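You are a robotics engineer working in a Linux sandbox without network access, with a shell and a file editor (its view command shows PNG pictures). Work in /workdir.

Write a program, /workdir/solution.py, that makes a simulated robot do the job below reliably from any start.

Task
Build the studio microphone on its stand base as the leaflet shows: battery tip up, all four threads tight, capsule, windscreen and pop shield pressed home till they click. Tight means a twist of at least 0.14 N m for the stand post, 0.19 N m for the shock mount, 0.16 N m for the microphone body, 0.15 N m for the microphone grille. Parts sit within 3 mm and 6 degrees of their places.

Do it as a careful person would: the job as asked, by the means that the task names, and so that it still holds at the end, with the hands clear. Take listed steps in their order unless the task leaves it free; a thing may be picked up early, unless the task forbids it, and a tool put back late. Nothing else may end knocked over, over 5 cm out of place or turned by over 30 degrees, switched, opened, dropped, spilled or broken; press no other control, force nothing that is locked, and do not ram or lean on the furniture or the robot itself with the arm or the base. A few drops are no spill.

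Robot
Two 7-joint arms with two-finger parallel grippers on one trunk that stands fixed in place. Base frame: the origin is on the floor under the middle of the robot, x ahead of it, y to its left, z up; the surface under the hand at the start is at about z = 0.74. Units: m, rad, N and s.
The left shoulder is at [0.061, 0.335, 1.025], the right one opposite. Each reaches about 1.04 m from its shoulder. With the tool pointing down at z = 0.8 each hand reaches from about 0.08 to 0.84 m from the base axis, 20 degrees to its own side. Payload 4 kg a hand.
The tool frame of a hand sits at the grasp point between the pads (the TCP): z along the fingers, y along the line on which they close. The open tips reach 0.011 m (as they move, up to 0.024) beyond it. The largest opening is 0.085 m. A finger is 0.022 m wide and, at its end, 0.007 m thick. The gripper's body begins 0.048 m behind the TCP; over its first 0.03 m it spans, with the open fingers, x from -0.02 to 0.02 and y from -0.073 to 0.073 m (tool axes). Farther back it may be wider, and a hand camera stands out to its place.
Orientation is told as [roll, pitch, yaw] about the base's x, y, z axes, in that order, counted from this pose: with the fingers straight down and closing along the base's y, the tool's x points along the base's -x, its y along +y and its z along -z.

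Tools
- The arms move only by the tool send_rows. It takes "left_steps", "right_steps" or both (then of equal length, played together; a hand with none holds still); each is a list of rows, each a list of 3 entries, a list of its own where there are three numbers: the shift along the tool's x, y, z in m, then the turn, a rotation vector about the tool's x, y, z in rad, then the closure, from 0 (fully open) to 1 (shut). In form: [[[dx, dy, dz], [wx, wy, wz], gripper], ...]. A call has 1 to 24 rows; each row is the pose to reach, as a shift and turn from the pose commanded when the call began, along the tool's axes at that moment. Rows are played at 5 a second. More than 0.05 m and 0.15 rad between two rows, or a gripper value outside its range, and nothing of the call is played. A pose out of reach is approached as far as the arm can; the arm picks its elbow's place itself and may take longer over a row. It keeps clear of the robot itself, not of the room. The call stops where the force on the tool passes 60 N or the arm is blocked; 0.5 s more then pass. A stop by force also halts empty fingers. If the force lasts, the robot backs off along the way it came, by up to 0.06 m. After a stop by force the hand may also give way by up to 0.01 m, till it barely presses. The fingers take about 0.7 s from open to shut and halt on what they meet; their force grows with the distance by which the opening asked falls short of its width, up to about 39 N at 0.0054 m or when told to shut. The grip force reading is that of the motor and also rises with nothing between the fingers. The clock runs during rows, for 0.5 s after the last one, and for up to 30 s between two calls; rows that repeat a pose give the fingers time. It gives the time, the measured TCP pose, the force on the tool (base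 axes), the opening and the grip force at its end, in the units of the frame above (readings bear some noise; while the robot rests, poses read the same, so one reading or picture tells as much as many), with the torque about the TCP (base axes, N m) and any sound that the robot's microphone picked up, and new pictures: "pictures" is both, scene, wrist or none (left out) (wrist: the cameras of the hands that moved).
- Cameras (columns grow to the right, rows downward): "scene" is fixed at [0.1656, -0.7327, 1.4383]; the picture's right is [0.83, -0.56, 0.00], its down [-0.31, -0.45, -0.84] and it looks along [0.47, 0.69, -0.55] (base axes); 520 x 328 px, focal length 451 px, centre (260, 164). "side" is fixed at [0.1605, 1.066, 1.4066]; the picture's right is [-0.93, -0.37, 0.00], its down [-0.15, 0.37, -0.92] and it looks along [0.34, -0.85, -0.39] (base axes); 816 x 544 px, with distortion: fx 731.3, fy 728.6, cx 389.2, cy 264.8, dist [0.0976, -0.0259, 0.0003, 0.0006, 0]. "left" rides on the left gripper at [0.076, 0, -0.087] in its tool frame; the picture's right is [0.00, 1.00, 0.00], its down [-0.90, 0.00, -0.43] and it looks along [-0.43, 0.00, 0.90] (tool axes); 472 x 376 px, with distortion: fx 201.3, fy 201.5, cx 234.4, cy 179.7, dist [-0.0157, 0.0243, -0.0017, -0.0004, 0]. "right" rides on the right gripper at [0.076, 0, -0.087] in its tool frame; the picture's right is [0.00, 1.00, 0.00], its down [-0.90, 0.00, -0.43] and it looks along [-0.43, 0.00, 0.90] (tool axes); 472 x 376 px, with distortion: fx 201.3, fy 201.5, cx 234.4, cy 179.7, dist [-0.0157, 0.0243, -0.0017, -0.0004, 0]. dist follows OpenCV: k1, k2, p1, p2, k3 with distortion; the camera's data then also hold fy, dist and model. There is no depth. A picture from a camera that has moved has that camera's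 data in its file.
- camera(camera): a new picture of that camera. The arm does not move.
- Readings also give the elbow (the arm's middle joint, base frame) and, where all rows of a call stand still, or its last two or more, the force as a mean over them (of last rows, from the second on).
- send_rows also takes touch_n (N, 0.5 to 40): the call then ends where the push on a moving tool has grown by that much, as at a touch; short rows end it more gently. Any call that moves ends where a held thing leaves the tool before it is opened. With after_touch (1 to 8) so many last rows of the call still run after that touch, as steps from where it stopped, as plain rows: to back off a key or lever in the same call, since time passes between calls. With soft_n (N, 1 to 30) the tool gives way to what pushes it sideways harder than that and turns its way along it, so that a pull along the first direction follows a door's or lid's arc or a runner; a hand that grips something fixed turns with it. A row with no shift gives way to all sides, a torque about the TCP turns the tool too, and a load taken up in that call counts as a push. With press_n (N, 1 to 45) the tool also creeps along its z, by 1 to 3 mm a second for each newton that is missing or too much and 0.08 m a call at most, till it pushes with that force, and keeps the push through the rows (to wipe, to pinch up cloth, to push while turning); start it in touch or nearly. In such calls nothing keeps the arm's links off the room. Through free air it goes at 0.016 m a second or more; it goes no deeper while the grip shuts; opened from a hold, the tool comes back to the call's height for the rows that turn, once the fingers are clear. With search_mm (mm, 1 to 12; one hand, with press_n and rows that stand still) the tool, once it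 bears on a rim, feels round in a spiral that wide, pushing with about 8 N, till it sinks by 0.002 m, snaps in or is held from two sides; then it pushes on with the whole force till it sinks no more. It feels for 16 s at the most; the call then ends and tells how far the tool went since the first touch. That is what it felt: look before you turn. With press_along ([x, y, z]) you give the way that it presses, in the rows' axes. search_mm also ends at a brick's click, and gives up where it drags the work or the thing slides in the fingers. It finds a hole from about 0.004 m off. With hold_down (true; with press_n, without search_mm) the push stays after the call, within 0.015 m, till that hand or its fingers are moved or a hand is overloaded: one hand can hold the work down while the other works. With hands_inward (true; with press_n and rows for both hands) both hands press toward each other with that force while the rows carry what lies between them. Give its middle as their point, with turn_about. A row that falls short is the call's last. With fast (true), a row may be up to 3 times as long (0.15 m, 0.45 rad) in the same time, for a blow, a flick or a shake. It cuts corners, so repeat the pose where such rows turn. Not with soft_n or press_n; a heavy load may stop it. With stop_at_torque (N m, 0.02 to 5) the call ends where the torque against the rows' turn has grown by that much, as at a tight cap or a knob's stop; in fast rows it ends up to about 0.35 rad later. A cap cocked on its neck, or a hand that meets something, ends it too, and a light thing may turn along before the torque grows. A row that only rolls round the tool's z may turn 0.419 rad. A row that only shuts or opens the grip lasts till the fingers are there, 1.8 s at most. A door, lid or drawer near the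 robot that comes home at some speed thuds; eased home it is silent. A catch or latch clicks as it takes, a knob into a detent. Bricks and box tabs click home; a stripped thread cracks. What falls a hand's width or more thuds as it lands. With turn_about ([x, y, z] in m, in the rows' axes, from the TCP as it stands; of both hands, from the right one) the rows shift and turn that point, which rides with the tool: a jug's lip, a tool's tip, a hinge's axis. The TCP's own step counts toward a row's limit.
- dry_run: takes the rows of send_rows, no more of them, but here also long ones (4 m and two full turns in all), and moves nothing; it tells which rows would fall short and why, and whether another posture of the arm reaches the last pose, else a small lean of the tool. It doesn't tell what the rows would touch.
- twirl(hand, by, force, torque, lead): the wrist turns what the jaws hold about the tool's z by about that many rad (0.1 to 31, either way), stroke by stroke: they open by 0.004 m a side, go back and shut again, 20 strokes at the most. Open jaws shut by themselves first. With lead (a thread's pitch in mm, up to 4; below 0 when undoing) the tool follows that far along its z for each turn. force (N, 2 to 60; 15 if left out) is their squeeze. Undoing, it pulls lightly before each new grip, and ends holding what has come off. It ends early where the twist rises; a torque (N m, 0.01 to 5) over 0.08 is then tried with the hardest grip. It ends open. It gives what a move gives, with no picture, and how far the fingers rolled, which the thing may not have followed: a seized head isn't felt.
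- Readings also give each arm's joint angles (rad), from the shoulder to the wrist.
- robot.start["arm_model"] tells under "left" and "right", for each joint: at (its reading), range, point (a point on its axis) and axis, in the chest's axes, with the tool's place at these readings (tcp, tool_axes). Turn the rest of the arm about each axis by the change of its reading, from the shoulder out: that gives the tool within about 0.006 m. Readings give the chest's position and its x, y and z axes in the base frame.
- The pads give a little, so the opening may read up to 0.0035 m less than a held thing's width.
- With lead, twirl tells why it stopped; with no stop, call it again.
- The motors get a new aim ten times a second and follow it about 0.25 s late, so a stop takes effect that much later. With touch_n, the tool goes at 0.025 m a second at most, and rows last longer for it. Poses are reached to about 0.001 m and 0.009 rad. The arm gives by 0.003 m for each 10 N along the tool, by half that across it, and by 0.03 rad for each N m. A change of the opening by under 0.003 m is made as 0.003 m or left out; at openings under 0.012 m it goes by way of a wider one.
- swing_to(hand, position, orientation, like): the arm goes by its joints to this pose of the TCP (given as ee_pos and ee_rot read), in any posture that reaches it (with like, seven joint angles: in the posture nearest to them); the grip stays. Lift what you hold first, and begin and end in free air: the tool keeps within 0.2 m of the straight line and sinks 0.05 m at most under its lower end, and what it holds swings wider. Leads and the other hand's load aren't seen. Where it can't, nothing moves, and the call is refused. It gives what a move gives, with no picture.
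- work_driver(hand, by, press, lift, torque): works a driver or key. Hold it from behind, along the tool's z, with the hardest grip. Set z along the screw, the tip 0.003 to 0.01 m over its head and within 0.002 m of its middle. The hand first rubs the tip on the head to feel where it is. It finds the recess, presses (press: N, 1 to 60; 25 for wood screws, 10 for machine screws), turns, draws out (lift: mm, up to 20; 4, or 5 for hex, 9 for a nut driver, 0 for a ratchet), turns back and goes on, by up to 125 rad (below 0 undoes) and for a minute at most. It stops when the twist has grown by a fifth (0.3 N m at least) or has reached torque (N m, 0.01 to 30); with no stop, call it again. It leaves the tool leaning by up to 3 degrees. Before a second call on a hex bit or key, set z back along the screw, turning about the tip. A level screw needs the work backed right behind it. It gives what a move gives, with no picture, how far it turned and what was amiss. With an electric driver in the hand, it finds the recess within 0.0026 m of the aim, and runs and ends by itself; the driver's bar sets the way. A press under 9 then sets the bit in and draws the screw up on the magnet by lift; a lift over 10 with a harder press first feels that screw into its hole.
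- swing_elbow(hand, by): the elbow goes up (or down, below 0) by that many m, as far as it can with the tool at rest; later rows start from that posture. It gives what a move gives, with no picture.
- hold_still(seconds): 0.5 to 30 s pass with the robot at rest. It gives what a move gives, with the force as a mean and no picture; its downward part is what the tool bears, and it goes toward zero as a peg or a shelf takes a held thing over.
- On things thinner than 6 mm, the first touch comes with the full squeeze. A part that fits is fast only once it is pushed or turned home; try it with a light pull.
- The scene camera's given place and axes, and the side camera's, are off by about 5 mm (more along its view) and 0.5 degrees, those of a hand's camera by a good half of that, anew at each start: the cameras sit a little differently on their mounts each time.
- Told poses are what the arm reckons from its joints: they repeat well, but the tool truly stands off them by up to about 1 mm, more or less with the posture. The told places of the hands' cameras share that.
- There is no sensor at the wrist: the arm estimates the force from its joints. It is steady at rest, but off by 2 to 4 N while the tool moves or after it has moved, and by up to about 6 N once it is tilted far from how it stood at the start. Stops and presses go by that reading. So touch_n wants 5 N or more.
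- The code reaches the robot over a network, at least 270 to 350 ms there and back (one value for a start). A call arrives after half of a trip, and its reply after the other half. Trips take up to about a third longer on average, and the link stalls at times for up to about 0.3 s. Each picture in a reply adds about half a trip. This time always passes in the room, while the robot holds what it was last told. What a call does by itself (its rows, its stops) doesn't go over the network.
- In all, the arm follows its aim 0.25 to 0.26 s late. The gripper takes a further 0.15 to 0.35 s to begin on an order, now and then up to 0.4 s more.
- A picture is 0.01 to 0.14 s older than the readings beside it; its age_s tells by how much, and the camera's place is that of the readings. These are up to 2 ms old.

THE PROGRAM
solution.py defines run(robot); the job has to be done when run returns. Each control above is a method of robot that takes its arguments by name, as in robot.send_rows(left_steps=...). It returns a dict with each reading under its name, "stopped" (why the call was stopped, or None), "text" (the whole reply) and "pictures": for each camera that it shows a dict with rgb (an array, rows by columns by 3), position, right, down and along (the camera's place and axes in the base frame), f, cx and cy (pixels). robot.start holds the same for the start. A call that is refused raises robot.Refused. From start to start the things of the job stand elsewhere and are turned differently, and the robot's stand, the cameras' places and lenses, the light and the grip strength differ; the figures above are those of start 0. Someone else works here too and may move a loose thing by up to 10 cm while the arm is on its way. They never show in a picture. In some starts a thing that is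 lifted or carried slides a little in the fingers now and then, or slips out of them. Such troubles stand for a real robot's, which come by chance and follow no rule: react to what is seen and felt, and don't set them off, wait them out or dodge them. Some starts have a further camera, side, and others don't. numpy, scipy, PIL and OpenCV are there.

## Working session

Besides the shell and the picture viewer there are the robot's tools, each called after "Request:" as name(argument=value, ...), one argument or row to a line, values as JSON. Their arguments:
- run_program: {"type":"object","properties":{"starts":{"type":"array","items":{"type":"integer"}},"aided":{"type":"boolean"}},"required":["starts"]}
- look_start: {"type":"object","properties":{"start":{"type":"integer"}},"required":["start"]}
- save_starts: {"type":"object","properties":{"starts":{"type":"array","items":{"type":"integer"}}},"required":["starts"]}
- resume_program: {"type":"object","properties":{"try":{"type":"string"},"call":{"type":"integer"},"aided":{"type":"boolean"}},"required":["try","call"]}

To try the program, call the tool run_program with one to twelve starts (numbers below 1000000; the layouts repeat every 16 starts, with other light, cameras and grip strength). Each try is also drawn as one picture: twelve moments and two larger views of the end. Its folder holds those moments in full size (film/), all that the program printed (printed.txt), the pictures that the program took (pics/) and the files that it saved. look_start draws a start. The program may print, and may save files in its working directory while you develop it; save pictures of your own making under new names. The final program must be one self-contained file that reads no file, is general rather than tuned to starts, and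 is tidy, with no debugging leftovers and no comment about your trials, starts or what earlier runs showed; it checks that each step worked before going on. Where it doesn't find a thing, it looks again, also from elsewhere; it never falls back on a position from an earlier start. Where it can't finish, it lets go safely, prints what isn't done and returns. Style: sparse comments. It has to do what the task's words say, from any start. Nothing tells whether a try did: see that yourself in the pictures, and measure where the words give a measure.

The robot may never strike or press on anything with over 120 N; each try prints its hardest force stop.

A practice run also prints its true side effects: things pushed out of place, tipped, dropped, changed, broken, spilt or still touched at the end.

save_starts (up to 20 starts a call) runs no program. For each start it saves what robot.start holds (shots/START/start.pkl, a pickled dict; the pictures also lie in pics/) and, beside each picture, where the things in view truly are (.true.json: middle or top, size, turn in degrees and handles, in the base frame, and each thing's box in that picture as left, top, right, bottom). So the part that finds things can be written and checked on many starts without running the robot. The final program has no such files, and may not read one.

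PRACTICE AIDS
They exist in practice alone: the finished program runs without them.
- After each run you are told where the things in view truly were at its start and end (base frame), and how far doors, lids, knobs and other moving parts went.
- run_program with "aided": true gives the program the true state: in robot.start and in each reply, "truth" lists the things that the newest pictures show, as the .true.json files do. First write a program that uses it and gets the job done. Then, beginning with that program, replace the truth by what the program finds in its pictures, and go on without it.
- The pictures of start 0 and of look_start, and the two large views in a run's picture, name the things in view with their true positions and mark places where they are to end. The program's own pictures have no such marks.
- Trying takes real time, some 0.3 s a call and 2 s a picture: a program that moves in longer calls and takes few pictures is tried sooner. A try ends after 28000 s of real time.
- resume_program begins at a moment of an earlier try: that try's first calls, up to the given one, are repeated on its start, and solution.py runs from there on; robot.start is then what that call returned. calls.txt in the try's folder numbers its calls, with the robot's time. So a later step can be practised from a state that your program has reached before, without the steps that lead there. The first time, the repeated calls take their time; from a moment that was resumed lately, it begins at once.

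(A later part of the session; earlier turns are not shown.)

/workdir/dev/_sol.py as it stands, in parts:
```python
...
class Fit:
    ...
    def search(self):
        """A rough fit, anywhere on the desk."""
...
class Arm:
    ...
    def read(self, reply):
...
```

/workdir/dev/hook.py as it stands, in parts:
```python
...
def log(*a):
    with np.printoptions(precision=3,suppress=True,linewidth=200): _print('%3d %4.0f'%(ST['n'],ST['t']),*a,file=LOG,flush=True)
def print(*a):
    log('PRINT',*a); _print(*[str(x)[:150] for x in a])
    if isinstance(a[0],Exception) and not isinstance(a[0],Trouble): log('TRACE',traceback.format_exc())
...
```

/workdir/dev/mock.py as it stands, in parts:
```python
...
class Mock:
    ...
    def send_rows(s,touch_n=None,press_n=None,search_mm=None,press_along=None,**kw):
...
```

Request:
run_program(
  starts=[172,173,174,175,176,177,178,179,180,181,182,183],
)

```text
start 172: the program ran to its end; ended at 1964 s after 674 calls; force stops 0; side effects: none; picture: runs/054_start172/film.png
truly, at the start (base frame, m): stand base middle [0.619, 0.064, 0.77], turned 97.0 degrees; microphone battery middle [0.586, -0.187, 0.777], turned 127.0 degrees; stand post middle [0.569, 0.246, 0.763], turned -171.0 degrees; shock mount middle [0.754, 0.153, 0.769], turned -51.0 degrees; microphone body middle [0.755, 0.037, 0.774], turned 64.0 degrees; microphone capsule middle [0.646, -0.168, 0.765], turned 90.0 degrees; microphone grille middle [0.731, -0.066, 0.774], turned -162.0 degrees; foam windscreen middle [0.737, -0.207, 0.779], turned 83.0 degrees; pop shield middle [0.676, 0.278, 0.861], turned -89.0 degrees; blue plug middle [0.604, 0.447, 0.747], turned -90.0 degrees; blue plug middle [0.604, 0.487, 0.747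], turned -90.0 degrees; yellow plug middle [0.589, 0.531, 0.747], turned -90.0 degrees; yellow plug middle [0.589, 0.571, 0.747], turned -90.0 degrees; blue patch lead middle [0.724, 0.467, 0.743]; yellow patch lead middle [0.709, 0.551, 0.743]
truly, at the end (base frame, m): stand base middle [0.436, -0.035, 0.758], turned 39.0 degrees; microphone battery middle [0.436, -0.034, 0.892], turned 123.0 degrees; stand post middle [0.436, -0.035, 0.792], turned -154.0 degrees; shock mount middle [0.436, -0.035, 0.825], turned -46.0 degrees; microphone body middle [0.436, -0.035, 0.864], turned 145.0 degrees; microphone capsule middle [0.436, -0.035, 0.92], turned 122.0 degrees; microphone grille middle [0.436, -0.035, 0.923], turned -164.0 degrees; foam windscreen middle [0.436, -0.035, 0.934], turned 109.0 degrees; pop shield middle [0.47, -0.076, 0.865], turned 39.0 degrees; yellow plug middle [0.589, 0.571, 0.747], turned -90.0 degrees; mailer left back ear middle [0.56, -0.6, 0.741], turned to 0.0 degrees (shut 90.0, open 0.0); yellow plug middle [0.589, 0.531, 0.747], turned -90.0 degrees; mailer left outer wall middle [0.463, -0.595, 0.741], turned to 0.0 degrees (shut 90.0, open 0.0); mailer left wall top middle [0.463, -0.56, 0.741], turned to 0.0 degrees (shut 90.0, open 0.0); mailer left inner wall middle [0.463, -0.526, 0.741], turned to 0.0 degrees (shut 90.0, open 0.0); patch bay middle [0.636, 0.745, 0.766], turned -90.0 degrees
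truly, parts that move: mailer left back ear turns from 90 (shut) to 0 (open) degrees: 0 at the start, 0 to 0 on the way, 0 at the end; mailer left outer wall turns from 90 (shut) to 0 (open) degrees: 0 at the start, 0 to 0 on the way, 0 at the end; mailer left wall top turns from 90 (shut) to 0 (open) degrees: 0 at the start, 0 to 0 on the way, 0 at the end; mailer left inner wall turns from 90 (shut) to 0 (open) degrees: 0 at the start, 0 to 0 on the way, 0 at the end; mailer left lid wing turns from 90 (shut) to 0 (open) degrees: 0 at the start, 0 to 0 on the way, 0 at the end; mailer back wall turns from 90 (shut) to 0 (open) degrees: -0 at the start, -0 to -0 on the way, -0 at the end
the base did not come up

start 173: the program ran to its end; ended at 2145 s after 748 calls; force stops 0; side effects: none; picture: runs/054_start173/film.png
truly, at the start (base frame, m): stand base middle [0.518, 0.185, 0.767], turned 147.0 degrees; microphone battery middle [0.503, -0.125, 0.777], turned -17.0 degrees; stand post middle [0.69, -0.17, 0.763], turned 36.0 degrees; shock mount middle [0.707, -0.034, 0.769], turned -95.0 degrees; microphone body middle [0.624, -0.012, 0.774], turned 7.0 degrees; microphone capsule middle [0.687, -0.269, 0.765], turned -115.0 degrees; microphone grille middle [0.615, -0.226, 0.78], turned -93.0 degrees; foam windscreen middle [0.526, -0.364, 0.779], turned -109.0 degrees; pop shield middle [0.639, 0.131, 0.861], turned -93.0 degrees
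truly, at the end (base frame, m): stand base middle [0.391, -0.004, 0.758], turned 51.0 degrees; microphone battery middle [0.391, -0.004, 0.892], turned -21.0 degrees; stand post middle [0.391, -0.004, 0.792], turned 99.0 degrees; shock mount middle [0.391, -0.004, 0.825], turned -105.0 degrees; microphone body middle [0.391, -0.004, 0.864], turned 9.0 degrees; microphone capsule middle [0.391, -0.004, 0.92], turned 120.0 degrees; microphone grille middle [0.391, -0.004, 0.923], turned -156.0 degrees; foam windscreen middle [0.391, -0.004, 0.934], turned -121.0 degrees; pop shield middle [0.432, -0.037, 0.865], turned 49.0 degrees; patch bay middle [0.586, 0.645, 0.766], turned -90.0 degrees; album middle [0.548, -0.555, 0.748], turned -95.0 degrees; mailer left back ear middle [0.51, -0.7, 0.741], turned to 0.0 degrees (shut 90.0, open 0.0); yellow plug middle [0.539, 0.471, 0.747], turned -90.0 degrees; tuner box middle [0.433, -0.528, 0.749], turned -3.0 degrees; mailer left inner wall middle [0.413, -0.626, 0.741], turned to 0.0 degrees (shut 90.0, open 0.0); mailer left lid wing middle [0.609, -0.714, 0.741], turned to 0.0 degrees (shut 90.0, open 0.0)
truly, parts that move: mailer left back ear turns from 90 (shut) to 0 (open) degrees: 0 at the start, 0 to 0 on the way, 0 at the end; mailer left inner wall turns from 90 (shut) to 0 (open) degrees: 0 at the start, 0 to 0 on the way, 0 at the end; mailer left lid wing turns from 90 (shut) to 0 (open) degrees: 0 at the start, 0 to 0 on the way, 0 at the end; mailer left wall top turns from 90 (shut) to 0 (open) degrees: 0 at the start, 0 to 0 on the way, 0 at the end; mailer left outer wall turns from 90 (shut) to 0 (open) degrees: 0 at the start, 0 to 0 on the way, 0 at the end

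start 174: the program ran to its end; ended at 1984 s after 674 calls; force stops 0; side effects: none; picture: runs/054_start174/film.png
truly, at the start (base frame, m): stand base middle [0.685, -0.067, 0.77], turned 176.0 degrees; microphone battery middle [0.57, -0.305, 0.777], turned -24.0 degrees; stand post middle [0.709, 0.066, 0.763], turned -136.0 degrees; shock mount middle [0.717, 0.216, 0.769], turned 85.0 degrees; microphone body middle [0.573, 0.158, 0.774], turned 0.0 degrees; microphone capsule middle [0.569, -0.231, 0.765], turned -179.0 degrees; microphone grille middle [0.644, -0.244, 0.774], turned 154.0 degrees; foam windscreen middle [0.694, -0.314, 0.779], turned 86.0 degrees; pop shield middle [0.653, 0.166, 0.861], turned -85.0 degrees; tuner box middle [0.483, -0.478, 0.749], turned -3.0 degrees; plectrum tin middle [0.378, -0.48, 0.748], turned -84.0 degrees; album middle [0.598, -0.505, 0.748], turned -95.0 degrees; blue plug middle [0.604, 0.397, 0.747], turned -90.0 degrees
truly, at the end (base frame, m): stand base middle [0.443, -0.042, 0.758], turned 46.0 degrees; microphone battery middle [0.443, -0.042, 0.892], turned -27.0 degrees; stand post middle [0.443, -0.042, 0.792], turned 58.0 degrees; shock mount middle [0.443, -0.042, 0.825], turned -8.0 degrees; microphone body middle [0.443, -0.042, 0.864], turned -169.0 degrees; microphone capsule middle [0.443, -0.042, 0.92], turned 116.0 degrees; microphone grille middle [0.443, -0.042, 0.923], turned -156.0 degrees; foam windscreen middle [0.443, -0.042, 0.934], turned 122.0 degrees; pop shield middle [0.481, -0.079, 0.865], turned 46.0 degrees; patch bay middle [0.636, 0.695, 0.766], turned -90.0 degrees; mailer left back ear middle [0.56, -0.65, 0.741], turned to 0.0 degrees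 (shut 90.0, open 0.0); yellow plug middle [0.589, 0.521, 0.747], turned -90.0 degrees; mailer left wall top middle [0.463, -0.61, 0.741], turned to 0.0 degrees (shut 90.0, open 0.0); mailer left inner wall middle [0.463, -0.576, 0.741], turned to 0.0 degrees (shut 90.0, open 0.0); mailer left outer wall middle [0.463, -0.645, 0.741], turned to 0.0 degrees (shut 90.0, open 0.0); album middle [0.598, -0.505, 0.748], turned -95.0 degrees
truly, parts that move: mailer left back ear turns from 90 (shut) to 0 (open) degrees: 0 at the start, 0 to 0 on the way, 0 at the end; mailer left wall top turns from 90 (shut) to 0 (open) degrees: 0 at the start, 0 to 0 on the way, 0 at the end; mailer left inner wall turns from 90 (shut) to 0 (open) degrees: 0 at the start, 0 to 0 on the way, 0 at the end; mailer left outer wall turns from 90 (shut) to 0 (open) degrees: 0 at the start, 0 to 0 on the way, 0 at the end; mailer left lid wing turns from 90 (shut) to 0 (open) degrees: 0 at the start, 0 to 0 on the way, 0 at the end
the base did not come up
the hand met something near the body

start 175: the program ran to its end; ended at 1865 s after 639 calls; force stops 0; side effects: none; picture: runs/054_start175/film.png
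truly, at the start (base frame, m): stand base middle [0.644, 0.076, 0.77], turned -89.0 degrees; microphone battery middle [0.562, -0.039, 0.777], turned -6.0 degrees; stand post middle [0.539, 0.201, 0.758], turned 150.0 degrees; shock mount middle [0.602, 0.271, 0.769], turned 9.0 degrees; microphone body middle [0.75, -0.069, 0.774], turned -170.0 degrees; microphone capsule middle [0.622, -0.042, 0.765], turned -174.0 degrees; microphone grille middle [0.676, -0.054, 0.78], turned -89.0 degrees; foam windscreen middle [0.541, -0.194, 0.774], turned -117.0 degrees; pop shield middle [0.678, 0.304, 0.861], turned -89.0 degrees; tuner box middle [0.483, -0.378, 0.749], turned -3.0 degrees; plectrum tin middle [0.378, -0.38, 0.748], turned -84.0 degrees
truly, at the end (base frame, m): stand base middle [0.433, 0.056, 0.758], turned 40.0 degrees; microphone battery middle [0.433, 0.056, 0.892], turned -2.0 degrees; stand post middle [0.433, 0.056, 0.792], turned 135.0 degrees; shock mount middle [0.433, 0.056, 0.825], turned -11.0 degrees; microphone body middle [0.433, 0.056, 0.864], turned -90.0 degrees; microphone capsule middle [0.433, 0.056, 0.92], turned -79.0 degrees; microphone grille middle [0.433, 0.056, 0.923], turned -101.0 degrees; foam windscreen middle [0.433, 0.056, 0.934], turned -161.0 degrees; pop shield middle [0.467, 0.015, 0.865], turned 41.0 degrees; yellow plug middle [0.589, 0.581, 0.747], turned -90.0 degrees; yellow plug middle [0.589, 0.621, 0.747], turned -90.0 degrees; mailer left back ear middle [0.56, -0.55, 0.741], turned to 0.0 degrees (shut 90.0, open 0.0); blue plug middle [0.604, 0.537, 0.747], turned -90.0 degrees; mailer back wall middle [0.561, -0.685, 0.741], turned to -0.0 degrees (shut 90.0, open 0.0); mailer left outer wall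 middle [0.463, -0.545, 0.741], turned to 0.0 degrees (shut 90.0, open 0.0); blue plug middle [0.604, 0.497, 0.747], turned -90.0 degrees
truly, parts that move: mailer left back ear turns from 90 (shut) to 0 (open) degrees: 0 at the start, 0 to 0 on the way, 0 at the end; mailer back wall turns from 90 (shut) to 0 (open) degrees: -0 at the start, -0 to -0 on the way, -0 at the end; mailer left outer wall turns from 90 (shut) to 0 (open) degrees: 0 at the start, 0 to 0 on the way, 0 at the end; mailer left wall top turns from 90 (shut) to 0 (open) degrees: 0 at the start, 0 to 0 on the way, 0 at the end; mailer left lid wing turns from 90 (shut) to 0 (open) degrees: 0 at the start, 0 to 0 on the way, 0 at the end; mailer lid turns from 90 (shut) to 0 (open) degrees: -0 at the start, -0 to -0 on the way, -0 at the end; mailer left inner wall turns from 90 (shut) to 0 (open) degrees: 0 at the start, 0 to 0 on the way, 0 at the end; mailer left front ear turns from 90 (shut) to 0 (open) degrees: -0 at the start, -0 to -0 on the way, -0 at the end

start 176: the program ran to its end; ended at 1947 s after 667 calls; force stops 0; side effects: none; picture: runs/054_start176/film.png
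truly, at the start (base frame, m): stand base middle [0.546, 0.046, 0.766], turned 112.0 degrees; microphone battery middle [0.737, 0.116, 0.777], turned -111.0 degrees; stand post middle [0.628, -0.08, 0.763], turned -160.0 degrees; shock mount middle [0.741, -0.02, 0.769], turned -29.0 degrees; microphone body middle [0.74, 0.229, 0.774], turned -103.0 degrees; microphone capsule middle [0.745, -0.155, 0.765], turned 79.0 degrees; microphone grille middle [0.776, -0.377, 0.762], turned 82.0 degrees; foam windscreen middle [0.643, -0.208, 0.779], turned -98.0 degrees; pop shield middle [0.687, 0.266, 0.861], turned -89.0 degrees; tuner box middle [0.483, -0.378, 0.749], turned -3.0 degrees; plectrum tin middle [0.378, -0.38, 0.748], turned -84.0 degrees; album middle [0.598, -0.405, 0.748], turned -95.0 degrees
truly, at the end (base frame, m): stand base middle [0.455, 0.022, 0.758], turned 38.0 degrees; microphone battery middle [0.455, 0.022, 0.892], turned -72.0 degrees; stand post middle [0.455, 0.022, 0.792], turned -3.0 degrees; shock mount middle [0.455, 0.022, 0.825], turned -126.0 degrees; microphone body middle [0.455, 0.022, 0.864], turned 99.0 degrees; microphone capsule middle [0.455, 0.022, 0.92], turned 119.0 degrees; microphone grille middle [0.455, 0.022, 0.923], turned 174.0 degrees; foam windscreen middle [0.455, 0.022, 0.934], turned -74.0 degrees; pop shield middle [0.488, -0.02, 0.865], turned 37.0 degrees; yellow plug middle [0.589, 0.581, 0.747], turned -90.0 degrees; yellow plug middle [0.589, 0.621, 0.747], turned -90.0 degrees; mailer left back ear middle [0.56, -0.55, 0.741], turned to 0.0 degrees (shut 90.0, open 0.0); blue plug middle [0.604, 0.537, 0.747], turned -90.0 degrees; mailer back wall middle [0.561, -0.685, 0.741], turned to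 -0.0 degrees (shut 90.0, open 0.0); mailer left outer wall middle [0.463, -0.545, 0.741], turned to 0.0 degrees (shut 90.0, open 0.0); blue plug middle [0.604, 0.497, 0.747], turned -90.0 degrees
truly, parts that move: mailer left back ear turns from 90 (shut) to 0 (open) degrees: 0 at the start, 0 to 0 on the way, 0 at the end; mailer back wall turns from 90 (shut) to 0 (open) degrees: -0 at the start, -0 to -0 on the way, -0 at the end; mailer left outer wall turns from 90 (shut) to 0 (open) degrees: 0 at the start, 0 to 0 on the way, 0 at the end; mailer left wall top turns from 90 (shut) to 0 (open) degrees: 0 at the start, 0 to 0 on the way, 0 at the end; mailer left lid wing turns from 90 (shut) to 0 (open) degrees: 0 at the start, 0 to 0 on the way, 0 at the end; mailer lid turns from 90 (shut) to 0 (open) degrees: -0 at the start, -0 to -0 on the way, -0 at the end; mailer left inner wall turns from 90 (shut) to 0 (open) degrees: 0 at the start, 0 to 0 on the way, 0 at the end; mailer left front ear turns from 90 (shut) to 0 (open) degrees: -0 at the start, -0 to -0 on the way, -0 at the end
the base is not where it was

start 177: the program ran to its end; ended at 1961 s after 659 calls; force stops 0; side effects: none; picture: runs/054_start177/film.png
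truly, at the start (base frame, m): stand base middle [0.439, -0.067, 0.766], turned 90.0 degrees; microphone battery middle [0.634, -0.224, 0.777], turned -107.0 degrees; stand post middle [0.487, -0.21, 0.763], turned -105.0 degrees; shock mount middle [0.656, 0.231, 0.769], turned -46.0 degrees; microphone body middle [0.644, 0.14, 0.774], turned 38.0 degrees; microphone capsule middle [0.59, -0.054, 0.765], turned -100.0 degrees; microphone grille middle [0.611, -0.134, 0.774], turned 131.0 degrees; foam windscreen middle [0.532, -0.301, 0.779], turned -5.0 degrees; pop shield middle [0.576, 0.184, 0.861], turned -91.0 degrees; blue plug middle [0.504, 0.397, 0.747], turned -90.0 degrees; blue plug middle [0.504, 0.437, 0.747], turned -90.0 degrees
truly, at the end (base frame, m): stand base middle [0.337, -0.037, 0.758], turned 45.0 degrees; microphone battery middle [0.337, -0.037, 0.892], turned -103.0 degrees; stand post middle [0.337, -0.037, 0.792], turned -137.0 degrees; shock mount middle [0.337, -0.037, 0.825], turned -52.0 degrees; microphone body middle [0.337, -0.037, 0.864], turned -154.0 degrees; microphone capsule middle [0.337, -0.037, 0.92], turned 144.0 degrees; microphone grille middle [0.337, -0.037, 0.923], turned -108.0 degrees; foam windscreen middle [0.337, -0.037, 0.934], turned -8.0 degrees; pop shield middle [0.374, -0.075, 0.865], turned 45.0 degrees; patch bay middle [0.536, 0.695, 0.766], turned -90.0 degrees; yellow plug middle [0.489, 0.521, 0.747], turned -90.0 degrees; mailer left lid wing middle [0.559, -0.664, 0.741], turned to 0.0 degrees (shut 90.0, open 0.0); album middle [0.498, -0.505, 0.748], turned -95.0 degrees; mailer left back ear middle [0.46, -0.65, 0.741], turned to 0.0 degrees (shut 90.0, open 0.0); green plug middle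 [0.662, 0.603, 0.747], turned 0.0 degrees; yellow plug middle [0.489, 0.481, 0.747], turned -90.0 degrees
truly, parts that move: mailer left lid wing turns from 90 (shut) to 0 (open) degrees: 0 at the start, 0 to 0 on the way, 0 at the end; mailer left back ear turns from 90 (shut) to 0 (open) degrees: 0 at the start, 0 to 0 on the way, 0 at the end; mailer left wall top turns from 90 (shut) to 0 (open) degrees: 0 at the start, 0 to 0 on the way, 0 at the end; mailer left inner wall turns from 90 (shut) to 0 (open) degrees: 0 at the start, 0 to 0 on the way, 0 at the end; mailer left outer wall turns from 90 (shut) to 0 (open) degrees: 0 at the start, 0 to 0 on the way, 0 at the end

start 178: the program ran to its end; ended at 2029 s after 681 calls; force stops 0; side effects: none; picture: runs/054_start178/film.png
truly, at the start (base frame, m): stand base middle [0.635, -0.015, 0.77], turned -90.0 degrees; microphone battery middle [0.761, -0.122, 0.777], turned -109.0 degrees; stand post middle [0.736, 0.133, 0.763], turned -93.0 degrees; shock mount middle [0.571, 0.149, 0.769], turned -117.0 degrees; microphone body middle [0.756, 0.207, 0.774], turned -149.0 degrees; microphone capsule middle [0.74, -0.258, 0.765], turned -145.0 degrees; microphone grille middle [0.677, -0.126, 0.774], turned -56.0 degrees; foam windscreen middle [0.556, -0.292, 0.776], turned -7.0 degrees; pop shield middle [0.673, 0.213, 0.861], turned -90.0 degrees; blue plug middle [0.604, 0.397, 0.747], turned -90.0 degrees
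truly, at the end (base frame, m): stand base middle [0.428, -0.113, 0.758], turned 43.0 degrees; microphone battery middle [0.428, -0.113, 0.892], turned -107.0 degrees; stand post middle [0.428, -0.113, 0.792], turned 173.0 degrees; shock mount middle [0.428, -0.113, 0.825], turned 180.0 degrees; microphone body middle [0.428, -0.113, 0.864], turned 111.0 degrees; microphone capsule middle [0.428, -0.113, 0.92], turned 145.0 degrees; microphone grille middle [0.428, -0.113, 0.923], turned 31.0 degrees; foam windscreen middle [0.428, -0.113, 0.934], turned 19.0 degrees; pop shield middle [0.464, -0.152, 0.865], turned 41.0 degrees; patch bay middle [0.636, 0.695, 0.766], turned -90.0 degrees; mailer left back ear middle [0.56, -0.65, 0.741], turned to 0.0 degrees (shut 90.0, open 0.0); yellow plug middle [0.589, 0.521, 0.747], turned -90.0 degrees; mailer left wall top middle [0.463, -0.61, 0.741], turned to 0.0 degrees (shut 90.0, open 0.0); mailer left inner wall middle [0.463, -0.576, 0.741], turned to 0.0 degrees (shut 90.0, open 0.0); album middle [0.598, -0.505, 0.748], turned -95.0 degrees; mailer left outer wall middle [0.463, -0.645, 0.741], turned to 0.0 degrees (shut 90.0, open 0.0)
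truly, parts that move: mailer left back ear turns from 90 (shut) to 0 (open) degrees: 0 at the start, 0 to 0 on the way, 0 at the end; mailer left wall top turns from 90 (shut) to 0 (open) degrees: 0 at the start, 0 to 0 on the way, 0 at the end; mailer left inner wall turns from 90 (shut) to 0 (open) degrees: 0 at the start, 0 to 0 on the way, 0 at the end; mailer left outer wall turns from 90 (shut) to 0 (open) degrees: 0 at the start, 0 to 0 on the way, 0 at the end; mailer left lid wing turns from 90 (shut) to 0 (open) degrees: 0 at the start, 0 to 0 on the way, 0 at the end
the base slipped out of the fingers

start 179: the program ran to its end; ended at 1823 s after 626 calls; force stops 0; side effects: none; picture: runs/054_start179/film.png
truly, at the start (base frame, m): stand base middle [0.524, -0.137, 0.77], turned 110.0 degrees; microphone battery middle [0.652, -0.279, 0.777], turned -73.0 degrees; stand post middle [0.664, -0.06, 0.763], turned -143.0 degrees; shock mount middle [0.469, 0.096, 0.769], turned 177.0 degrees; microphone body middle [0.668, 0.032, 0.774], turned 67.0 degrees; microphone capsule middle [0.534, -0.382, 0.765], turned -171.0 degrees; microphone grille middle [0.332, -0.364, 0.762], turned -21.0 degrees; foam windscreen middle [0.621, -0.371, 0.779], turned -112.0 degrees; pop shield middle [0.593, 0.082, 0.861], turned -91.0 degrees; tuner box middle [0.383, -0.578, 0.749], turned -3.0 degrees; leaflet middle [0.811, -0.15, 0.885], turned -91.0 degrees; album middle [0.498, -0.605, 0.748], turned -95.0 degrees
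truly, at the end (base frame, m): stand base middle [0.342, -0.038, 0.758], turned 37.0 degrees; microphone battery middle [0.342, -0.038, 0.892], turned -82.0 degrees; stand post middle [0.342, -0.038, 0.792], turned 128.0 degrees; shock mount middle [0.342, -0.038, 0.825], turned 141.0 degrees; microphone body middle [0.342, -0.038, 0.864], turned 173.0 degrees; microphone capsule middle [0.342, -0.038, 0.92], turned 126.0 degrees; microphone grille middle [0.342, -0.038, 0.923], turned -123.0 degrees; foam windscreen middle [0.342, -0.038, 0.934], turned -86.0 degrees; pop shield middle [0.374, -0.08, 0.865], turned 38.0 degrees; patch bay middle [0.536, 0.595, 0.766], turned -90.0 degrees; album middle [0.498, -0.605, 0.748], turned -95.0 degrees; green plug middle [0.662, 0.503, 0.747], turned 0.0 degrees; tuner box middle [0.383, -0.578, 0.749], turned -3.0 degrees; mailer left lid wing middle [0.559, -0.764, 0.741], turned to 0.0 degrees (shut 90.0, open 0.0); mailer left back ear middle [0.46, -0.75, 0.741], turned to 0.0 degrees (shut 90.0, open 0.0); yellow plug middle [0.489, 0.421, 0.747], turned -90.0 degrees
truly, parts that move: mailer left lid wing turns from 90 (shut) to 0 (open) degrees: 0 at the start, 0 to 0 on the way, 0 at the end; mailer left back ear turns from 90 (shut) to 0 (open) degrees: 0 at the start, 0 to 0 on the way, 0 at the end; mailer left inner wall turns from 90 (shut) to 0 (open) degrees: 0 at the start, 0 to 0 on the way, 0 at the end; mailer left wall top turns from 90 (shut) to 0 (open) degrees: 0 at the start, 0 to 0 on the way, 0 at the end; mailer left outer wall turns from 90 (shut) to 0 (open) degrees: 0 at the start, 0 to 0 on the way, 0 at the end
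the capsule is no longer where it was
the grille is no longer where it was

start 180: the program ran to its end; ended at 1894 s after 626 calls; force stops 0; side effects: none; picture: runs/054_start180/film.png
truly, at the start (base frame, m): stand base middle [0.507, 0.076, 0.768], turned 67.0 degrees; microphone battery middle [0.665, 0.13, 0.777], turned -170.0 degrees; stand post middle [0.692, 0.285, 0.763], turned -63.0 degrees; shock mount middle [0.535, 0.274, 0.769], turned 18.0 degrees; microphone body middle [0.662, 0.058, 0.774], turned -100.0 degrees; microphone capsule middle [0.543, -0.182, 0.765], turned -61.0 degrees; microphone grille middle [0.689, -0.141, 0.774], turned 110.0 degrees; foam windscreen middle [0.664, -0.025, 0.779], turned -136.0 degrees; pop shield middle [0.642, 0.298, 0.861], turned -93.0 degrees; blue plug middle [0.554, 0.497, 0.747], turned -90.0 degrees; blue plug middle [0.554, 0.537, 0.747], turned -90.0 degrees; yellow plug middle [0.539, 0.581, 0.747], turned -90.0 degrees; blue patch lead middle [0.674, 0.517, 0.743]; yellow plug middle [0.539, 0.621, 0.747], turned -90.0 degrees
truly, at the end (base frame, m): stand base middle [0.374, -0.032, 0.758], turned 36.0 degrees; microphone battery middle [0.374, -0.032, 0.892], turned -174.0 degrees; stand post middle [0.374, -0.032, 0.792], turned 140.0 degrees; shock mount middle [0.374, -0.032, 0.825], turned -86.0 degrees; microphone body middle [0.374, -0.032, 0.864], turned -123.0 degrees; microphone capsule middle [0.374, -0.032, 0.92], turned -161.0 degrees; microphone grille middle [0.374, -0.032, 0.923], turned -65.0 degrees; foam windscreen middle [0.374, -0.032, 0.934], turned -133.0 degrees; pop shield middle [0.406, -0.074, 0.865], turned 36.0 degrees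; yellow plug middle [0.539, 0.581, 0.747], turned -90.0 degrees; yellow plug middle [0.539, 0.621, 0.747], turned -90.0 degrees; blue plug middle [0.554, 0.537, 0.747], turned -90.0 degrees; mailer left back ear middle [0.51, -0.55, 0.741], turned to 0.0 degrees (shut 90.0, open 0.0); mailer left lid wing middle [0.609, -0.564, 0.741], turned to 0.0 degrees (shut 90.0, open 0.0); blue plug middle [0.554, 0.497, 0.747], turned -90.0 degrees; mailer back wall middle [0.511, -0.685, 0.741], turned to -0.0 degrees (shut 90.0, open 0.0)
truly, parts that move: mailer left back ear turns from 90 (shut) to 0 (open) degrees: 0 at the start, 0 to 0 on the way, 0 at the end; mailer left lid wing turns from 90 (shut) to 0 (open) degrees: 0 at the start, 0 to 0 on the way, 0 at the end; mailer back wall turns from 90 (shut) to 0 (open) degrees: -0 at the start, -0 to -0 on the way, -0 at the end; mailer lid turns from 90 (shut) to 0 (open) degrees: -0 at the start, -0 to -0 on the way, -0 at the end; mailer left outer wall turns from 90 (shut) to 0 (open) degrees: 0 at the start, 0 to 0 on the way, 0 at the end; mailer left wall top turns from 90 (shut) to 0 (open) degrees: 0 at the start, 0 to 0 on the way, 0 at the end; mailer left inner wall turns from 90 (shut) to 0 (open) degrees: 0 at the start, 0 to 0 on the way, 0 at the end

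start 181: the program ran to its end; ended at 1834 s after 629 calls; force stops 0; side effects: none; picture: runs/054_start181/film.png
truly, at the start (base frame, m): stand base middle [0.534, 0.026, 0.77], turned -90.0 degrees; microphone battery middle [0.482, -0.175, 0.777], turned 98.0 degrees; stand post middle [0.45, 0.295, 0.763], turned -114.0 degrees; shock mount middle [0.51, 0.289, 0.769], turned -91.0 degrees; microphone body middle [0.642, 0.21, 0.774], turned 36.0 degrees; microphone capsule middle [0.406, -0.135, 0.753], turned -148.0 degrees; microphone grille middle [0.466, -0.309, 0.768], turned -93.0 degrees; foam windscreen middle [0.603, -0.111, 0.779], turned 18.0 degrees; pop shield middle [0.571, 0.254, 0.861], turned -90.0 degrees; tuner box middle [0.383, -0.378, 0.749], turned -3.0 degrees
truly, at the end (base frame, m): stand base middle [0.324, 0.009, 0.758], turned 33.0 degrees; microphone battery middle [0.325, 0.009, 0.892], turned 91.0 degrees; stand post middle [0.324, 0.009, 0.792], turned 52.0 degrees; shock mount middle [0.324, 0.009, 0.825], turned 180.0 degrees; microphone body middle [0.324, 0.009, 0.864], turned 172.0 degrees; microphone capsule middle [0.324, 0.009, 0.92], turned -83.0 degrees; microphone grille middle [0.324, 0.009, 0.923], turned -152.0 degrees; foam windscreen middle [0.324, 0.009, 0.934], turned 17.0 degrees; pop shield middle [0.353, -0.036, 0.865], turned 34.0 degrees; yellow plug middle [0.489, 0.581, 0.747], turned -90.0 degrees; yellow plug middle [0.489, 0.621, 0.747], turned -90.0 degrees; blue plug middle [0.504, 0.537, 0.747], turned -90.0 degrees; mailer left lid wing middle [0.559, -0.564, 0.741], turned to 0.0 degrees (shut 90.0, open 0.0); yellow patch lead middle [0.609, 0.601, 0.743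]; blue plug middle [0.504, 0.497, 0.747], turned -90.0 degrees; mailer lid middle [0.557, -0.685, 0.741], turned to -0.0 degrees (shut 90.0, open 0.0)
truly, parts that move: mailer left lid wing turns from 90 (shut) to 0 (open) degrees: 0 at the start, 0 to 0 on the way, 0 at the end; mailer lid turns from 90 (shut) to 0 (open) degrees: -0 at the start, -0 to -0 on the way, -0 at the end; mailer left back ear turns from 90 (shut) to 0 (open) degrees: 0 at the start, 0 to 0 on the way, 0 at the end; mailer back wall turns from 90 (shut) to 0 (open) degrees: -0 at the start, -0 to -0 on the way, -0 at the end; mailer tuck flap turns from 90 (shut) to 0 (open) degrees: -0 at the start, -0 to -0 on the way, -0 at the end; mailer left outer wall turns from 90 (shut) to 0 (open) degrees: 0 at the start, 0 to 0 on the way, 0 at the end; mailer left inner wall turns from 90 (shut) to 0 (open) degrees: 0 at the start, 0 to 0 on the way, 0 at the end; mailer left wall top turns from 90 (shut) to 0 (open) degrees: 0 at the start, 0 to 0 on the way, 0 at the end

start 182: the program ran to its end; ended at 1913 s after 667 calls; force stops 0; side effects: none; picture: runs/054_start182/film.png
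truly, at the start (base frame, m): stand base middle [0.517, -0.128, 0.77], turned -164.0 degrees; microphone battery middle [0.52, -0.268, 0.777], turned 16.0 degrees; stand post middle [0.476, 0.155, 0.763], turned -126.0 degrees; shock mount middle [0.63, 0.119, 0.769], turned 65.0 degrees; microphone body middle [0.453, 0.088, 0.774], turned -132.0 degrees; microphone capsule middle [0.469, -0.278, 0.765], turned -142.0 degrees; microphone grille middle [0.65, -0.065, 0.774], turned 165.0 degrees; foam windscreen middle [0.646, -0.316, 0.779], turned 28.0 degrees; pop shield middle [0.561, 0.13, 0.861], turned -87.0 degrees; blue plug middle [0.504, 0.397, 0.747], turned -90.0 degrees; blue plug middle [0.504, 0.437, 0.747], turned -90.0 degrees
truly, at the end (base frame, m): stand base middle [0.322, -0.05, 0.758], turned 41.0 degrees; microphone battery middle [0.322, -0.05, 0.892], turned 9.0 degrees; stand post middle [0.322, -0.05, 0.792], turned -172.0 degrees; shock mount middle [0.322, -0.05, 0.825], turned 1.0 degrees; microphone body middle [0.322, -0.05, 0.864], turned -103.0 degrees; microphone capsule middle [0.322, -0.05, 0.92], turned -107.0 degrees; microphone grille middle [0.322, -0.05, 0.923], turned -153.0 degrees; foam windscreen middle [0.322, -0.05, 0.934], turned 32.0 degrees; pop shield middle [0.357, -0.09, 0.865], turned 40.0 degrees; patch bay middle [0.536, 0.695, 0.766], turned -90.0 degrees; yellow plug middle [0.489, 0.521, 0.747], turned -90.0 degrees; mailer left lid wing middle [0.559, -0.664, 0.741], turned to 0.0 degrees (shut 90.0, open 0.0); album middle [0.498, -0.505, 0.748], turned -95.0 degrees; mailer left back ear middle [0.46, -0.65, 0.741], turned to 0.0 degrees (shut 90.0, open 0.0); green plug middle [0.662, 0.603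, 0.747], turned 0.0 degrees; yellow plug middle [0.489, 0.481, 0.747], turned -90.0 degrees
truly, parts that move: mailer left lid wing turns from 90 (shut) to 0 (open) degrees: 0 at the start, 0 to 0 on the way, 0 at the end; mailer left back ear turns from 90 (shut) to 0 (open) degrees: 0 at the start, 0 to 0 on the way, 0 at the end; mailer left wall top turns from 90 (shut) to 0 (open) degrees: 0 at the start, 0 to 0 on the way, 0 at the end; mailer left inner wall turns from 90 (shut) to 0 (open) degrees: 0 at the start, 0 to 0 on the way, 0 at the end; mailer left outer wall turns from 90 (shut) to 0 (open) degrees: 0 at the start, 0 to 0 on the way, 0 at the end
the windscreen slipped out of the fingers

start 183: the program ran to its end; ended at 1881 s after 627 calls; force stops 0; side effects: none; picture: runs/054_start183/film.png
truly, at the start (base frame, m): stand base middle [0.579, -0.103, 0.768], turned -4.0 degrees; microphone battery middle [0.753, 0.016, 0.777], turned 77.0 degrees; stand post middle [0.629, -0.261, 0.763], turned 99.0 degrees; shock mount middle [0.584, 0.136, 0.769], turned 48.0 degrees; microphone body middle [0.768, -0.178, 0.774], turned -150.0 degrees; microphone capsule middle [0.793, -0.052, 0.765], turned 1.0 degrees; microphone grille middle [0.494, -0.459, 0.762], turned 63.0 degrees; foam windscreen middle [0.751, -0.321, 0.779], turned -134.0 degrees; pop shield middle [0.695, 0.119, 0.861], turned -90.0 degrees
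truly, at the end (base frame, m): stand base middle [0.445, -0.049, 0.758], turned 40.0 degrees; microphone battery middle [0.445, -0.049, 0.892], turned 65.0 degrees; stand post middle [0.445, -0.049, 0.792], turned 138.0 degrees; shock mount middle [0.445, -0.049, 0.825], turned -38.0 degrees; microphone body middle [0.445, -0.049, 0.864], turned 53.0 degrees; microphone capsule middle [0.445, -0.049, 0.92], turned -161.0 degrees; microphone grille middle [0.445, -0.049, 0.923], turned -9.0 degrees; foam windscreen middle [0.445, -0.049, 0.934], turned -104.0 degrees; pop shield middle [0.479, -0.089, 0.865], turned 38.0 degrees; patch bay middle [0.636, 0.595, 0.766], turned -90.0 degrees; tuner box middle [0.483, -0.578, 0.749], turned -3.0 degrees; album middle [0.598, -0.605, 0.748], turned -95.0 degrees; mailer left inner wall middle [0.463, -0.676, 0.741], turned to 0.0 degrees (shut 90.0, open 0.0); mailer left wall top middle [0.463, -0.71, 0.741], turned to 0.0 degrees (shut 90.0, open 0.0); plectrum tin middle [0.378, -0.58, 0.748], turned -84.0 degrees; mailer left back ear middle [0.56, -0.75, 0.741], turned to 0.0 degrees (shut 90.0, open 0.0)
truly, parts that move: mailer left inner wall turns from 90 (shut) to 0 (open) degrees: 0 at the start, 0 to 0 on the way, 0 at the end; mailer left wall top turns from 90 (shut) to 0 (open) degrees: 0 at the start, 0 to 0 on the way, 0 at the end; mailer left back ear turns from 90 (shut) to 0 (open) degrees: 0 at the start, 0 to 0 on the way, 0 at the end; mailer left outer wall turns from 90 (shut) to 0 (open) degrees: 0 at the start, 0 to 0 on the way, 0 at the end
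```

```bash
cd /workdir; grep -c TRACE runs/054_*/log.txt | grep -v ':0'; for s in 172 174; do grep -n "did not come up" -B7 -A9 runs/054_start$s/log.txt | cut -c1-260; echo; done; grep -n "met something" -B7 -A9 runs/054_start174/log.txt | cut -c1-200;  for d in runs/054_*; do echo $d $(grep -h "twirl" $d/log.txt | awk '{print $6}' | tr '\n' ' ') felt $(grep -h felt $d/log.txt | awk '{print $4}' | tr -d '()' | tr '\n' ' ') snaps $(grep -c "heard: snap" $d/log.txt) thud $(grep -c thud $d/log.txt) touches $(grep -c "touch at" $d/log.txt); done
```

```text
1-  0    0 == step post
2-  0    0 survey for: ['base', 'post', 'shock mount', 'body', 'battery', 'capsule', 'grille', 'windscreen', 'pop shield']
3- 21   63 review 1 base at (615.9 63.5 770.0) tilt 0 q 3.5 
4- 23   67 review 2 base at (616.7 64.0 770.0) tilt 0 q 3.5 
5- 24   71 pick base r S a0 lean 0 m12 w26
6- 30   80 there 22827 q 3.39 d 0.8
7- 32   86     send_rows ['stopped in row 5 (right hand): the arm was blocked']
8: 32   86 PRINT the base did not come up
9- 34   94     touch at +10.1 F [ -2.1   1.  -13.2]
10- 37  100 set base (436.2 -35.9 740.0)
11- 39  103 review 1 base at (436.9 -38.9 758.0) tilt 0 q 3.4 
12- 43  114 review 2 base at (436.9 -37.9 758.0) tilt 0 q 3.4 
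13- 44  117 pick base r S a0 lean 0 m12 w26
14- 50  126 there 22701 q 3.32 d 0.6
15- 54  138     touch at +9.3 F [ -2.1   1.5 -12.4]
16- 57  143 set base (436.2 -35.9 740.0)
17- 75  190 calib left (1.8 -1.4 -4.4 -2.5 -5.0 0.2) at (436.3 -35.8 758.0) tilt 0

1-  0    0 == step post
2-  0    0 survey for: ['base', 'post', 'shock mount', 'body', 'battery', 'capsule', 'grille', 'windscreen', 'pop shield']
3- 25   69 review 1 base at (683.2 -67.9 770.0) tilt 0 q 3.6 
4- 27   72 review 2 base at (683.2 -68.9 770.0) tilt 0 q 3.6 
5- 28   76 pick base r S a0 lean 0 m12 w26
6- 34   85 there 23223 q 3.38 d 0.7
7- 36   91     send_rows ['stopped in row 5 (right hand): the arm was blocked']
8: 36   91 PRINT the base did not come up
9- 41  110     touch at +13.3 F [ -1.5  -0.9 -13.4]
10- 42  112     touch at +13.4 F [ -1.7  -0.3 -14.3]
11- 45  118 set base (440.8 -40.6 740.0)
12- 47  120 review 1 base at (437.3 -42.0 758.0) tilt 0 q 3.6 
13- 49  125 review 2 base at (438.3 -41.0 758.0) tilt 0 q 3.6 
14- 50  129 pick base r S a0 lean 0 m12 w26
15- 56  138 there 23194 q 3.36 d 1.7
16- 60  149     touch at +9.4 F [ -1.1  -0.1 -13.6]
17- 63  155 set base (440.8 -40.6 740.0)

59-290  884 felt (-2.1)
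60-290  884 == step body
61-296  899 tower at (442.1 -42.1 758.0) tilt 0
62-299  914 review 1 body at (573.0 156.9 774.0) tilt 90 q 2.8 
63-301  919 review 2 body at (573.0 157.6 774.0) tilt 90 q 2.8 
64-302  924 pick body r L a105 lean 15 m12 w44
65-307  934     touch at +9.8 F [ 0.   0.6 -0.1]
66:307  934 PRINT the hand met something near the body
67-313  950 review 1 body at (618.6 124.4 774.0) tilt 90 q 2.1 
68-315  957 review 2 body at (619.1 123.4 774.0) tilt 90 q 2.4 
69-316  962 pick body r S a68 lean 37 m7 w44
70-322  972 there 6662 q 2.52 d 2.0
71-328  990     touch at +7.8 F [-1.4  1.4 -0.6]
72-331  995 set body (658.4 -62.5 752.0)
73-333 1003 review 1 body at (657.9 -62.0 791.0) tilt 0 q 2.7 
74-335 1010 review 2 body at (658.4 -62.3 791.0) tilt 0 q 2.8 
75-336 1016 pick body r F a0 lean 0 m12 w44
runs/054_start172 19.9 18.7 19.0 18.2 felt -0.3 -2.1 -0.8 -0.6 -0.8 -0.6 -0.1 snaps 3 thud 0 touches 40
runs/054_start173 19.2 18.6 18.8 18.2 felt -0.6 -2.3 -1.0 -0.7 -1.1 -1.1 -0.6 snaps 3 thud 0 touches 58
runs/054_start174 20.1 18.6 18.9 18.5 felt -0.3 -2.1 -0.8 -0.4 -0.7 -0.6 -0.0 snaps 3 thud 0 touches 32
runs/054_start175 19.0 19.0 18.5 18.7 felt 0.1 -1.7 -0.7 -0.4 -0.6 -0.6 -0.5 snaps 3 thud 0 touches 42
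runs/054_start176 18.9 18.5 18.6 18.9 felt -0.1 -2.0 -0.7 -0.6 -0.7 -0.4 -0.4 snaps 3 thud 0 touches 29
runs/054_start177 18.9 18.7 18.6 18.6 felt 0.1 -1.9 -0.6 -0.2 -0.5 -0.1 0.2 snaps 3 thud 0 touches 35
runs/054_start178 18.7 18.8 18.9 18.8 felt -0.3 -2.1 -0.8 -0.4 -0.7 -0.5 -0.0 snaps 3 thud 0 touches 28
runs/054_start179 19.2 18.4 19.0 18.7 felt -0.1 -2.0 -0.7 -0.2 -0.4 -0.4 0.7 snaps 3 thud 0 touches 27
runs/054_start180 20.1 18.8 18.9 18.5 felt -0.0 -2.0 -0.5 -0.2 -0.6 -0.5 0.1 snaps 3 thud 0 touches 28
runs/054_start181 18.7 18.6 18.7 18.5 felt -0.4 -2.5 -1.2 -0.8 -1.1 -1.0 -0.7 snaps 3 thud 0 touches 29
runs/054_start182 18.8 18.8 18.9 18.8 felt -0.3 -1.9 -0.7 -0.5 -0.7 -0.5 -0.2 snaps 3 thud 0 touches 27
runs/054_start183 20.1 18.8 18.9 18.7 felt 0.1 -1.8 -0.7 -0.4 -0.5 -0.5 0.1 snaps 3 thud 0 touches 35
```

```bash
cd /workdir; cp solution.py /tmp/sol_054.py; rm -rf /tmp/src_054; cp -r src /tmp/src_054; sed -n 28,34p runs/054_start172/calls.txt; cat > solution.py <<'E'
import numpy as np
def show(r):
    print(r['stopped'], r['right_ee_pos'], r['right_ft_force'], r['right_joint angles'], r['right_elbow'], r['right_finger_gap'])
def run(robot):
    show(robot.start)
    rows=[[[0,0,-z],[0,0,0],1.0] for z in (0.0075,0.015,0.0225,0.03,0.03)]
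    r=robot.send_rows(right_steps=rows,pictures='scene'); show(r); print(r['text'][-500:])
    r=robot.hold_still(seconds=1); show(r)
    r=robot.send_rows(right_steps=rows); show(r)
E
```

```text
28 76.6 s send_rows
29 80.5 s send_rows
30 80.9 s camera
31 83.1 s send_rows
32 85.7 s send_rows
33 90.9 s send_rows
34 94.2 s send_rows
```

Request:
resume_program(
  try="054_start172",
  call=31,
)

```text
start 172: the program ran to its end; ended at 90 s after 3 calls; force stops 0; side effects: mc base is still touched; picture: runs/055_start172/film.png
truly, at the start (base frame, m): stand base middle [0.619, 0.064, 0.77], turned 97.0 degrees; microphone battery middle [0.586, -0.187, 0.777], turned 127.0 degrees; stand post middle [0.569, 0.246, 0.763], turned -171.0 degrees; shock mount middle [0.754, 0.153, 0.769], turned -51.0 degrees; microphone body middle [0.755, 0.037, 0.774], turned 64.0 degrees; microphone capsule middle [0.646, -0.168, 0.765], turned 90.0 degrees; microphone grille middle [0.731, -0.066, 0.774], turned -162.0 degrees; foam windscreen middle [0.737, -0.207, 0.779], turned 83.0 degrees; pop shield middle [0.676, 0.278, 0.861], turned -89.0 degrees; blue plug middle [0.604, 0.447, 0.747], turned -90.0 degrees; blue plug middle [0.604, 0.487, 0.747], turned -90.0 degrees; yellow plug middle [0.589, 0.531, 0.747], turned -90.0 degrees; yellow plug middle [0.589, 0.571, 0.747], turned -90.0 degrees; blue patch lead middle [0.724, 0.467, 0.743]; yellow patch lead middle [0.709, 0.551, 0.743]
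truly, at the end (base frame, m): stand base middle [0.603, 0.055, 0.77], turned 99.0 degrees; microphone battery middle [0.586, -0.187, 0.777], turned 127.0 degrees; stand post middle [0.569, 0.246, 0.763], turned -171.0 degrees; shock mount middle [0.754, 0.153, 0.769], turned -51.0 degrees; microphone body middle [0.755, 0.037, 0.774], turned 64.0 degrees; microphone capsule middle [0.646, -0.168, 0.765], turned 90.0 degrees; microphone grille middle [0.731, -0.066, 0.774], turned -162.0 degrees; foam windscreen middle [0.737, -0.207, 0.779], turned 83.0 degrees; pop shield middle [0.676, 0.278, 0.861], turned -89.0 degrees; microphone board middle [0.82, 0.053, 0.754], turned -89.0 degrees; leaflet middle [0.904, 0.055, 0.885], turned -89.0 degrees; yellow plug middle [0.589, 0.571, 0.747], turned -90.0 degrees; yellow plug middle [0.589, 0.531, 0.747], turned -90.0 degrees; patch bay middle [0.636, 0.745, 0.766], turned -90.0 degrees; blue plug middle [0.604, 0.487, 0.747], turned -90.0 degrees; blue plug middle [0.604, 0.447, 0.747], turned -90.0 degrees
truly, parts that move: mailer left back ear turns from 90 (shut) to 0 (open) degrees: 0 at the start, 0 to 0 on the way, 0 at the end; mailer left outer wall turns from 90 (shut) to 0 (open) degrees: 0 at the start, 0 to 0 on the way, 0 at the end; mailer left wall top turns from 90 (shut) to 0 (open) degrees: 0 at the start, 0 to 0 on the way, 0 at the end; mailer left inner wall turns from 90 (shut) to 0 (open) degrees: 0 at the start, 0 to 0 on the way, 0 at the end; mailer left lid wing turns from 90 (shut) to 0 (open) degrees: 0 at the start, 0 to 0 on the way, 0 at the end; mailer back wall turns from 90 (shut) to 0 (open) degrees: -0 at the start, -0 to -0 on the way, -0 at the end
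None [0.6189, 0.0642, 0.7915] [3.1, 0.6, -0.4] [0.663, 1.141, 0.159, 0.749, -0.154, 1.251, 0.609] [0.3651, -0.0991, 1.1991] 0.0255
stopped in row 5 (right hand): the arm was blocked; the commanded pose is now the measured one [0.6104, 0.0605, 0.7921] [-2.6, -0.9, -5.4] [0.665, 1.147, 0.155, 0.738, -0.143, 1.29, 0.604] [0.365, -0.0969, 1.1969] 0.0255
rce: [-2.6, -0.9, -5.4]
right_ft_torque: [0.09, -0.36, -0.43]
right_finger_gap: 0.0255
right_finger_force: 36.2
right_joint angles: [0.665, 1.147, 0.155, 0.738, -0.143, 1.29, 0.604]
right_elbow: [0.365, -0.0969, 1.1969]
right joints allow a turn about the tool's z of: [3.84, -2.618]
chest position: [0.0001, -0.0002, 1.0249]
chest axes: [[1.0, 0.0, 0.0], [0.0, 1.0, 0.0], [0.0, 0.0, 1.0]]
stops so far: 1
stopped in row 5 (right hand): the arm was blocked; the commanded pose is now the measured one
None [0.6105, 0.0605, 0.7922] [-2.0, -0.2, -1.3] [0.665, 1.148, 0.155, 0.733, -0.145, 1.295, 0.602] [0.366, -0.097, 1.1961] 0.0255
stopped in row 5 (right hand): the arm was blocked; the commanded pose is now the measured one [0.6042, 0.0562, 0.7926] [-3.4, -0.6, -5.9] [0.667, 1.15, 0.154, 0.73, -0.133, 1.323, 0.6] [0.366, -0.097, 1.1961] 0.0255
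```

```bash
cd /workdir; cp /tmp/sol_054.py solution.py; python3 - <<'E'
import glob,re,numpy as np
rows=[]
for d in sorted(glob.glob('runs/05[0234]_start*')+glob.glob('runs/04[2]_start*')+glob.glob('runs/03[67]_start*')):
    L=open(d+'/log.txt').read().split('\n')
    for i,l in enumerate(L):
        m=re.search(r'pick base (.) . a\d+ lean (\d+)',l)
        if m:
            r=re.search(r'at \((\S+) (\S+)',L[i-1]); x,y=float(r[1]),float(r[2])
            dist=np.hypot(x-61,y-(335 if m[1]=='l' else -335))
            rows.append((round(dist),m[1],int(m[2]),d[5:],int(d[-3:])%16,'BLOCKED' if any('blocked' in k for k in L[i:i+4]) else ''))
for r in sorted(rows)[-34:]: print(*r)
E
grep -h blocked runs/0[345]*/log.txt | cut -c10-140 | sort | uniq -c
```

```text
607 r 8 054_start180 4 
611 r 0 054_start178 2 
615 r 7 042_start128 0 
615 r 8 053_start160 0 
616 r 8 037_start112 0 
616 r 9 050_start144 0 
618 r 9 054_start176 0 
634 l 0 036_start111 15 
635 r 9 036_start111 15 
636 l 0 052_start159 15 
636 l 0 054_start175 15 
637 l 0 050_start143 15 
639 l 0 042_start127 15 
652 r 6 052_start157 13 
655 r 0 037_start114 2 
656 r 0 054_start178 2 
657 r 0 042_start130 2 
657 r 0 050_start146 2 
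657 r 0 053_start162 2 
677 r 0 036_start110 14 
677 r 0 052_start158 14 
677 r 0 054_start174 14 BLOCKED
680 r 0 042_start126 14 BLOCKED
680 r 0 050_start142 14 BLOCKED
684 r 0 042_start124 12 BLOCKED
684 r 0 050_start140 12 BLOCKED
684 r 0 052_start156 12 BLOCKED
684 r 0 054_start172 12 BLOCKED
685 r 0 036_start108 12 BLOCKED
687 r 0 054_start173 13 
689 r 6 050_start141 13 
690 r 6 042_start125 13 
691 r 6 036_start109 13 
692 r 5 052_start157 13 
      9     send_rows ['stopped in row 5 (right hand): the arm was blocked']
```

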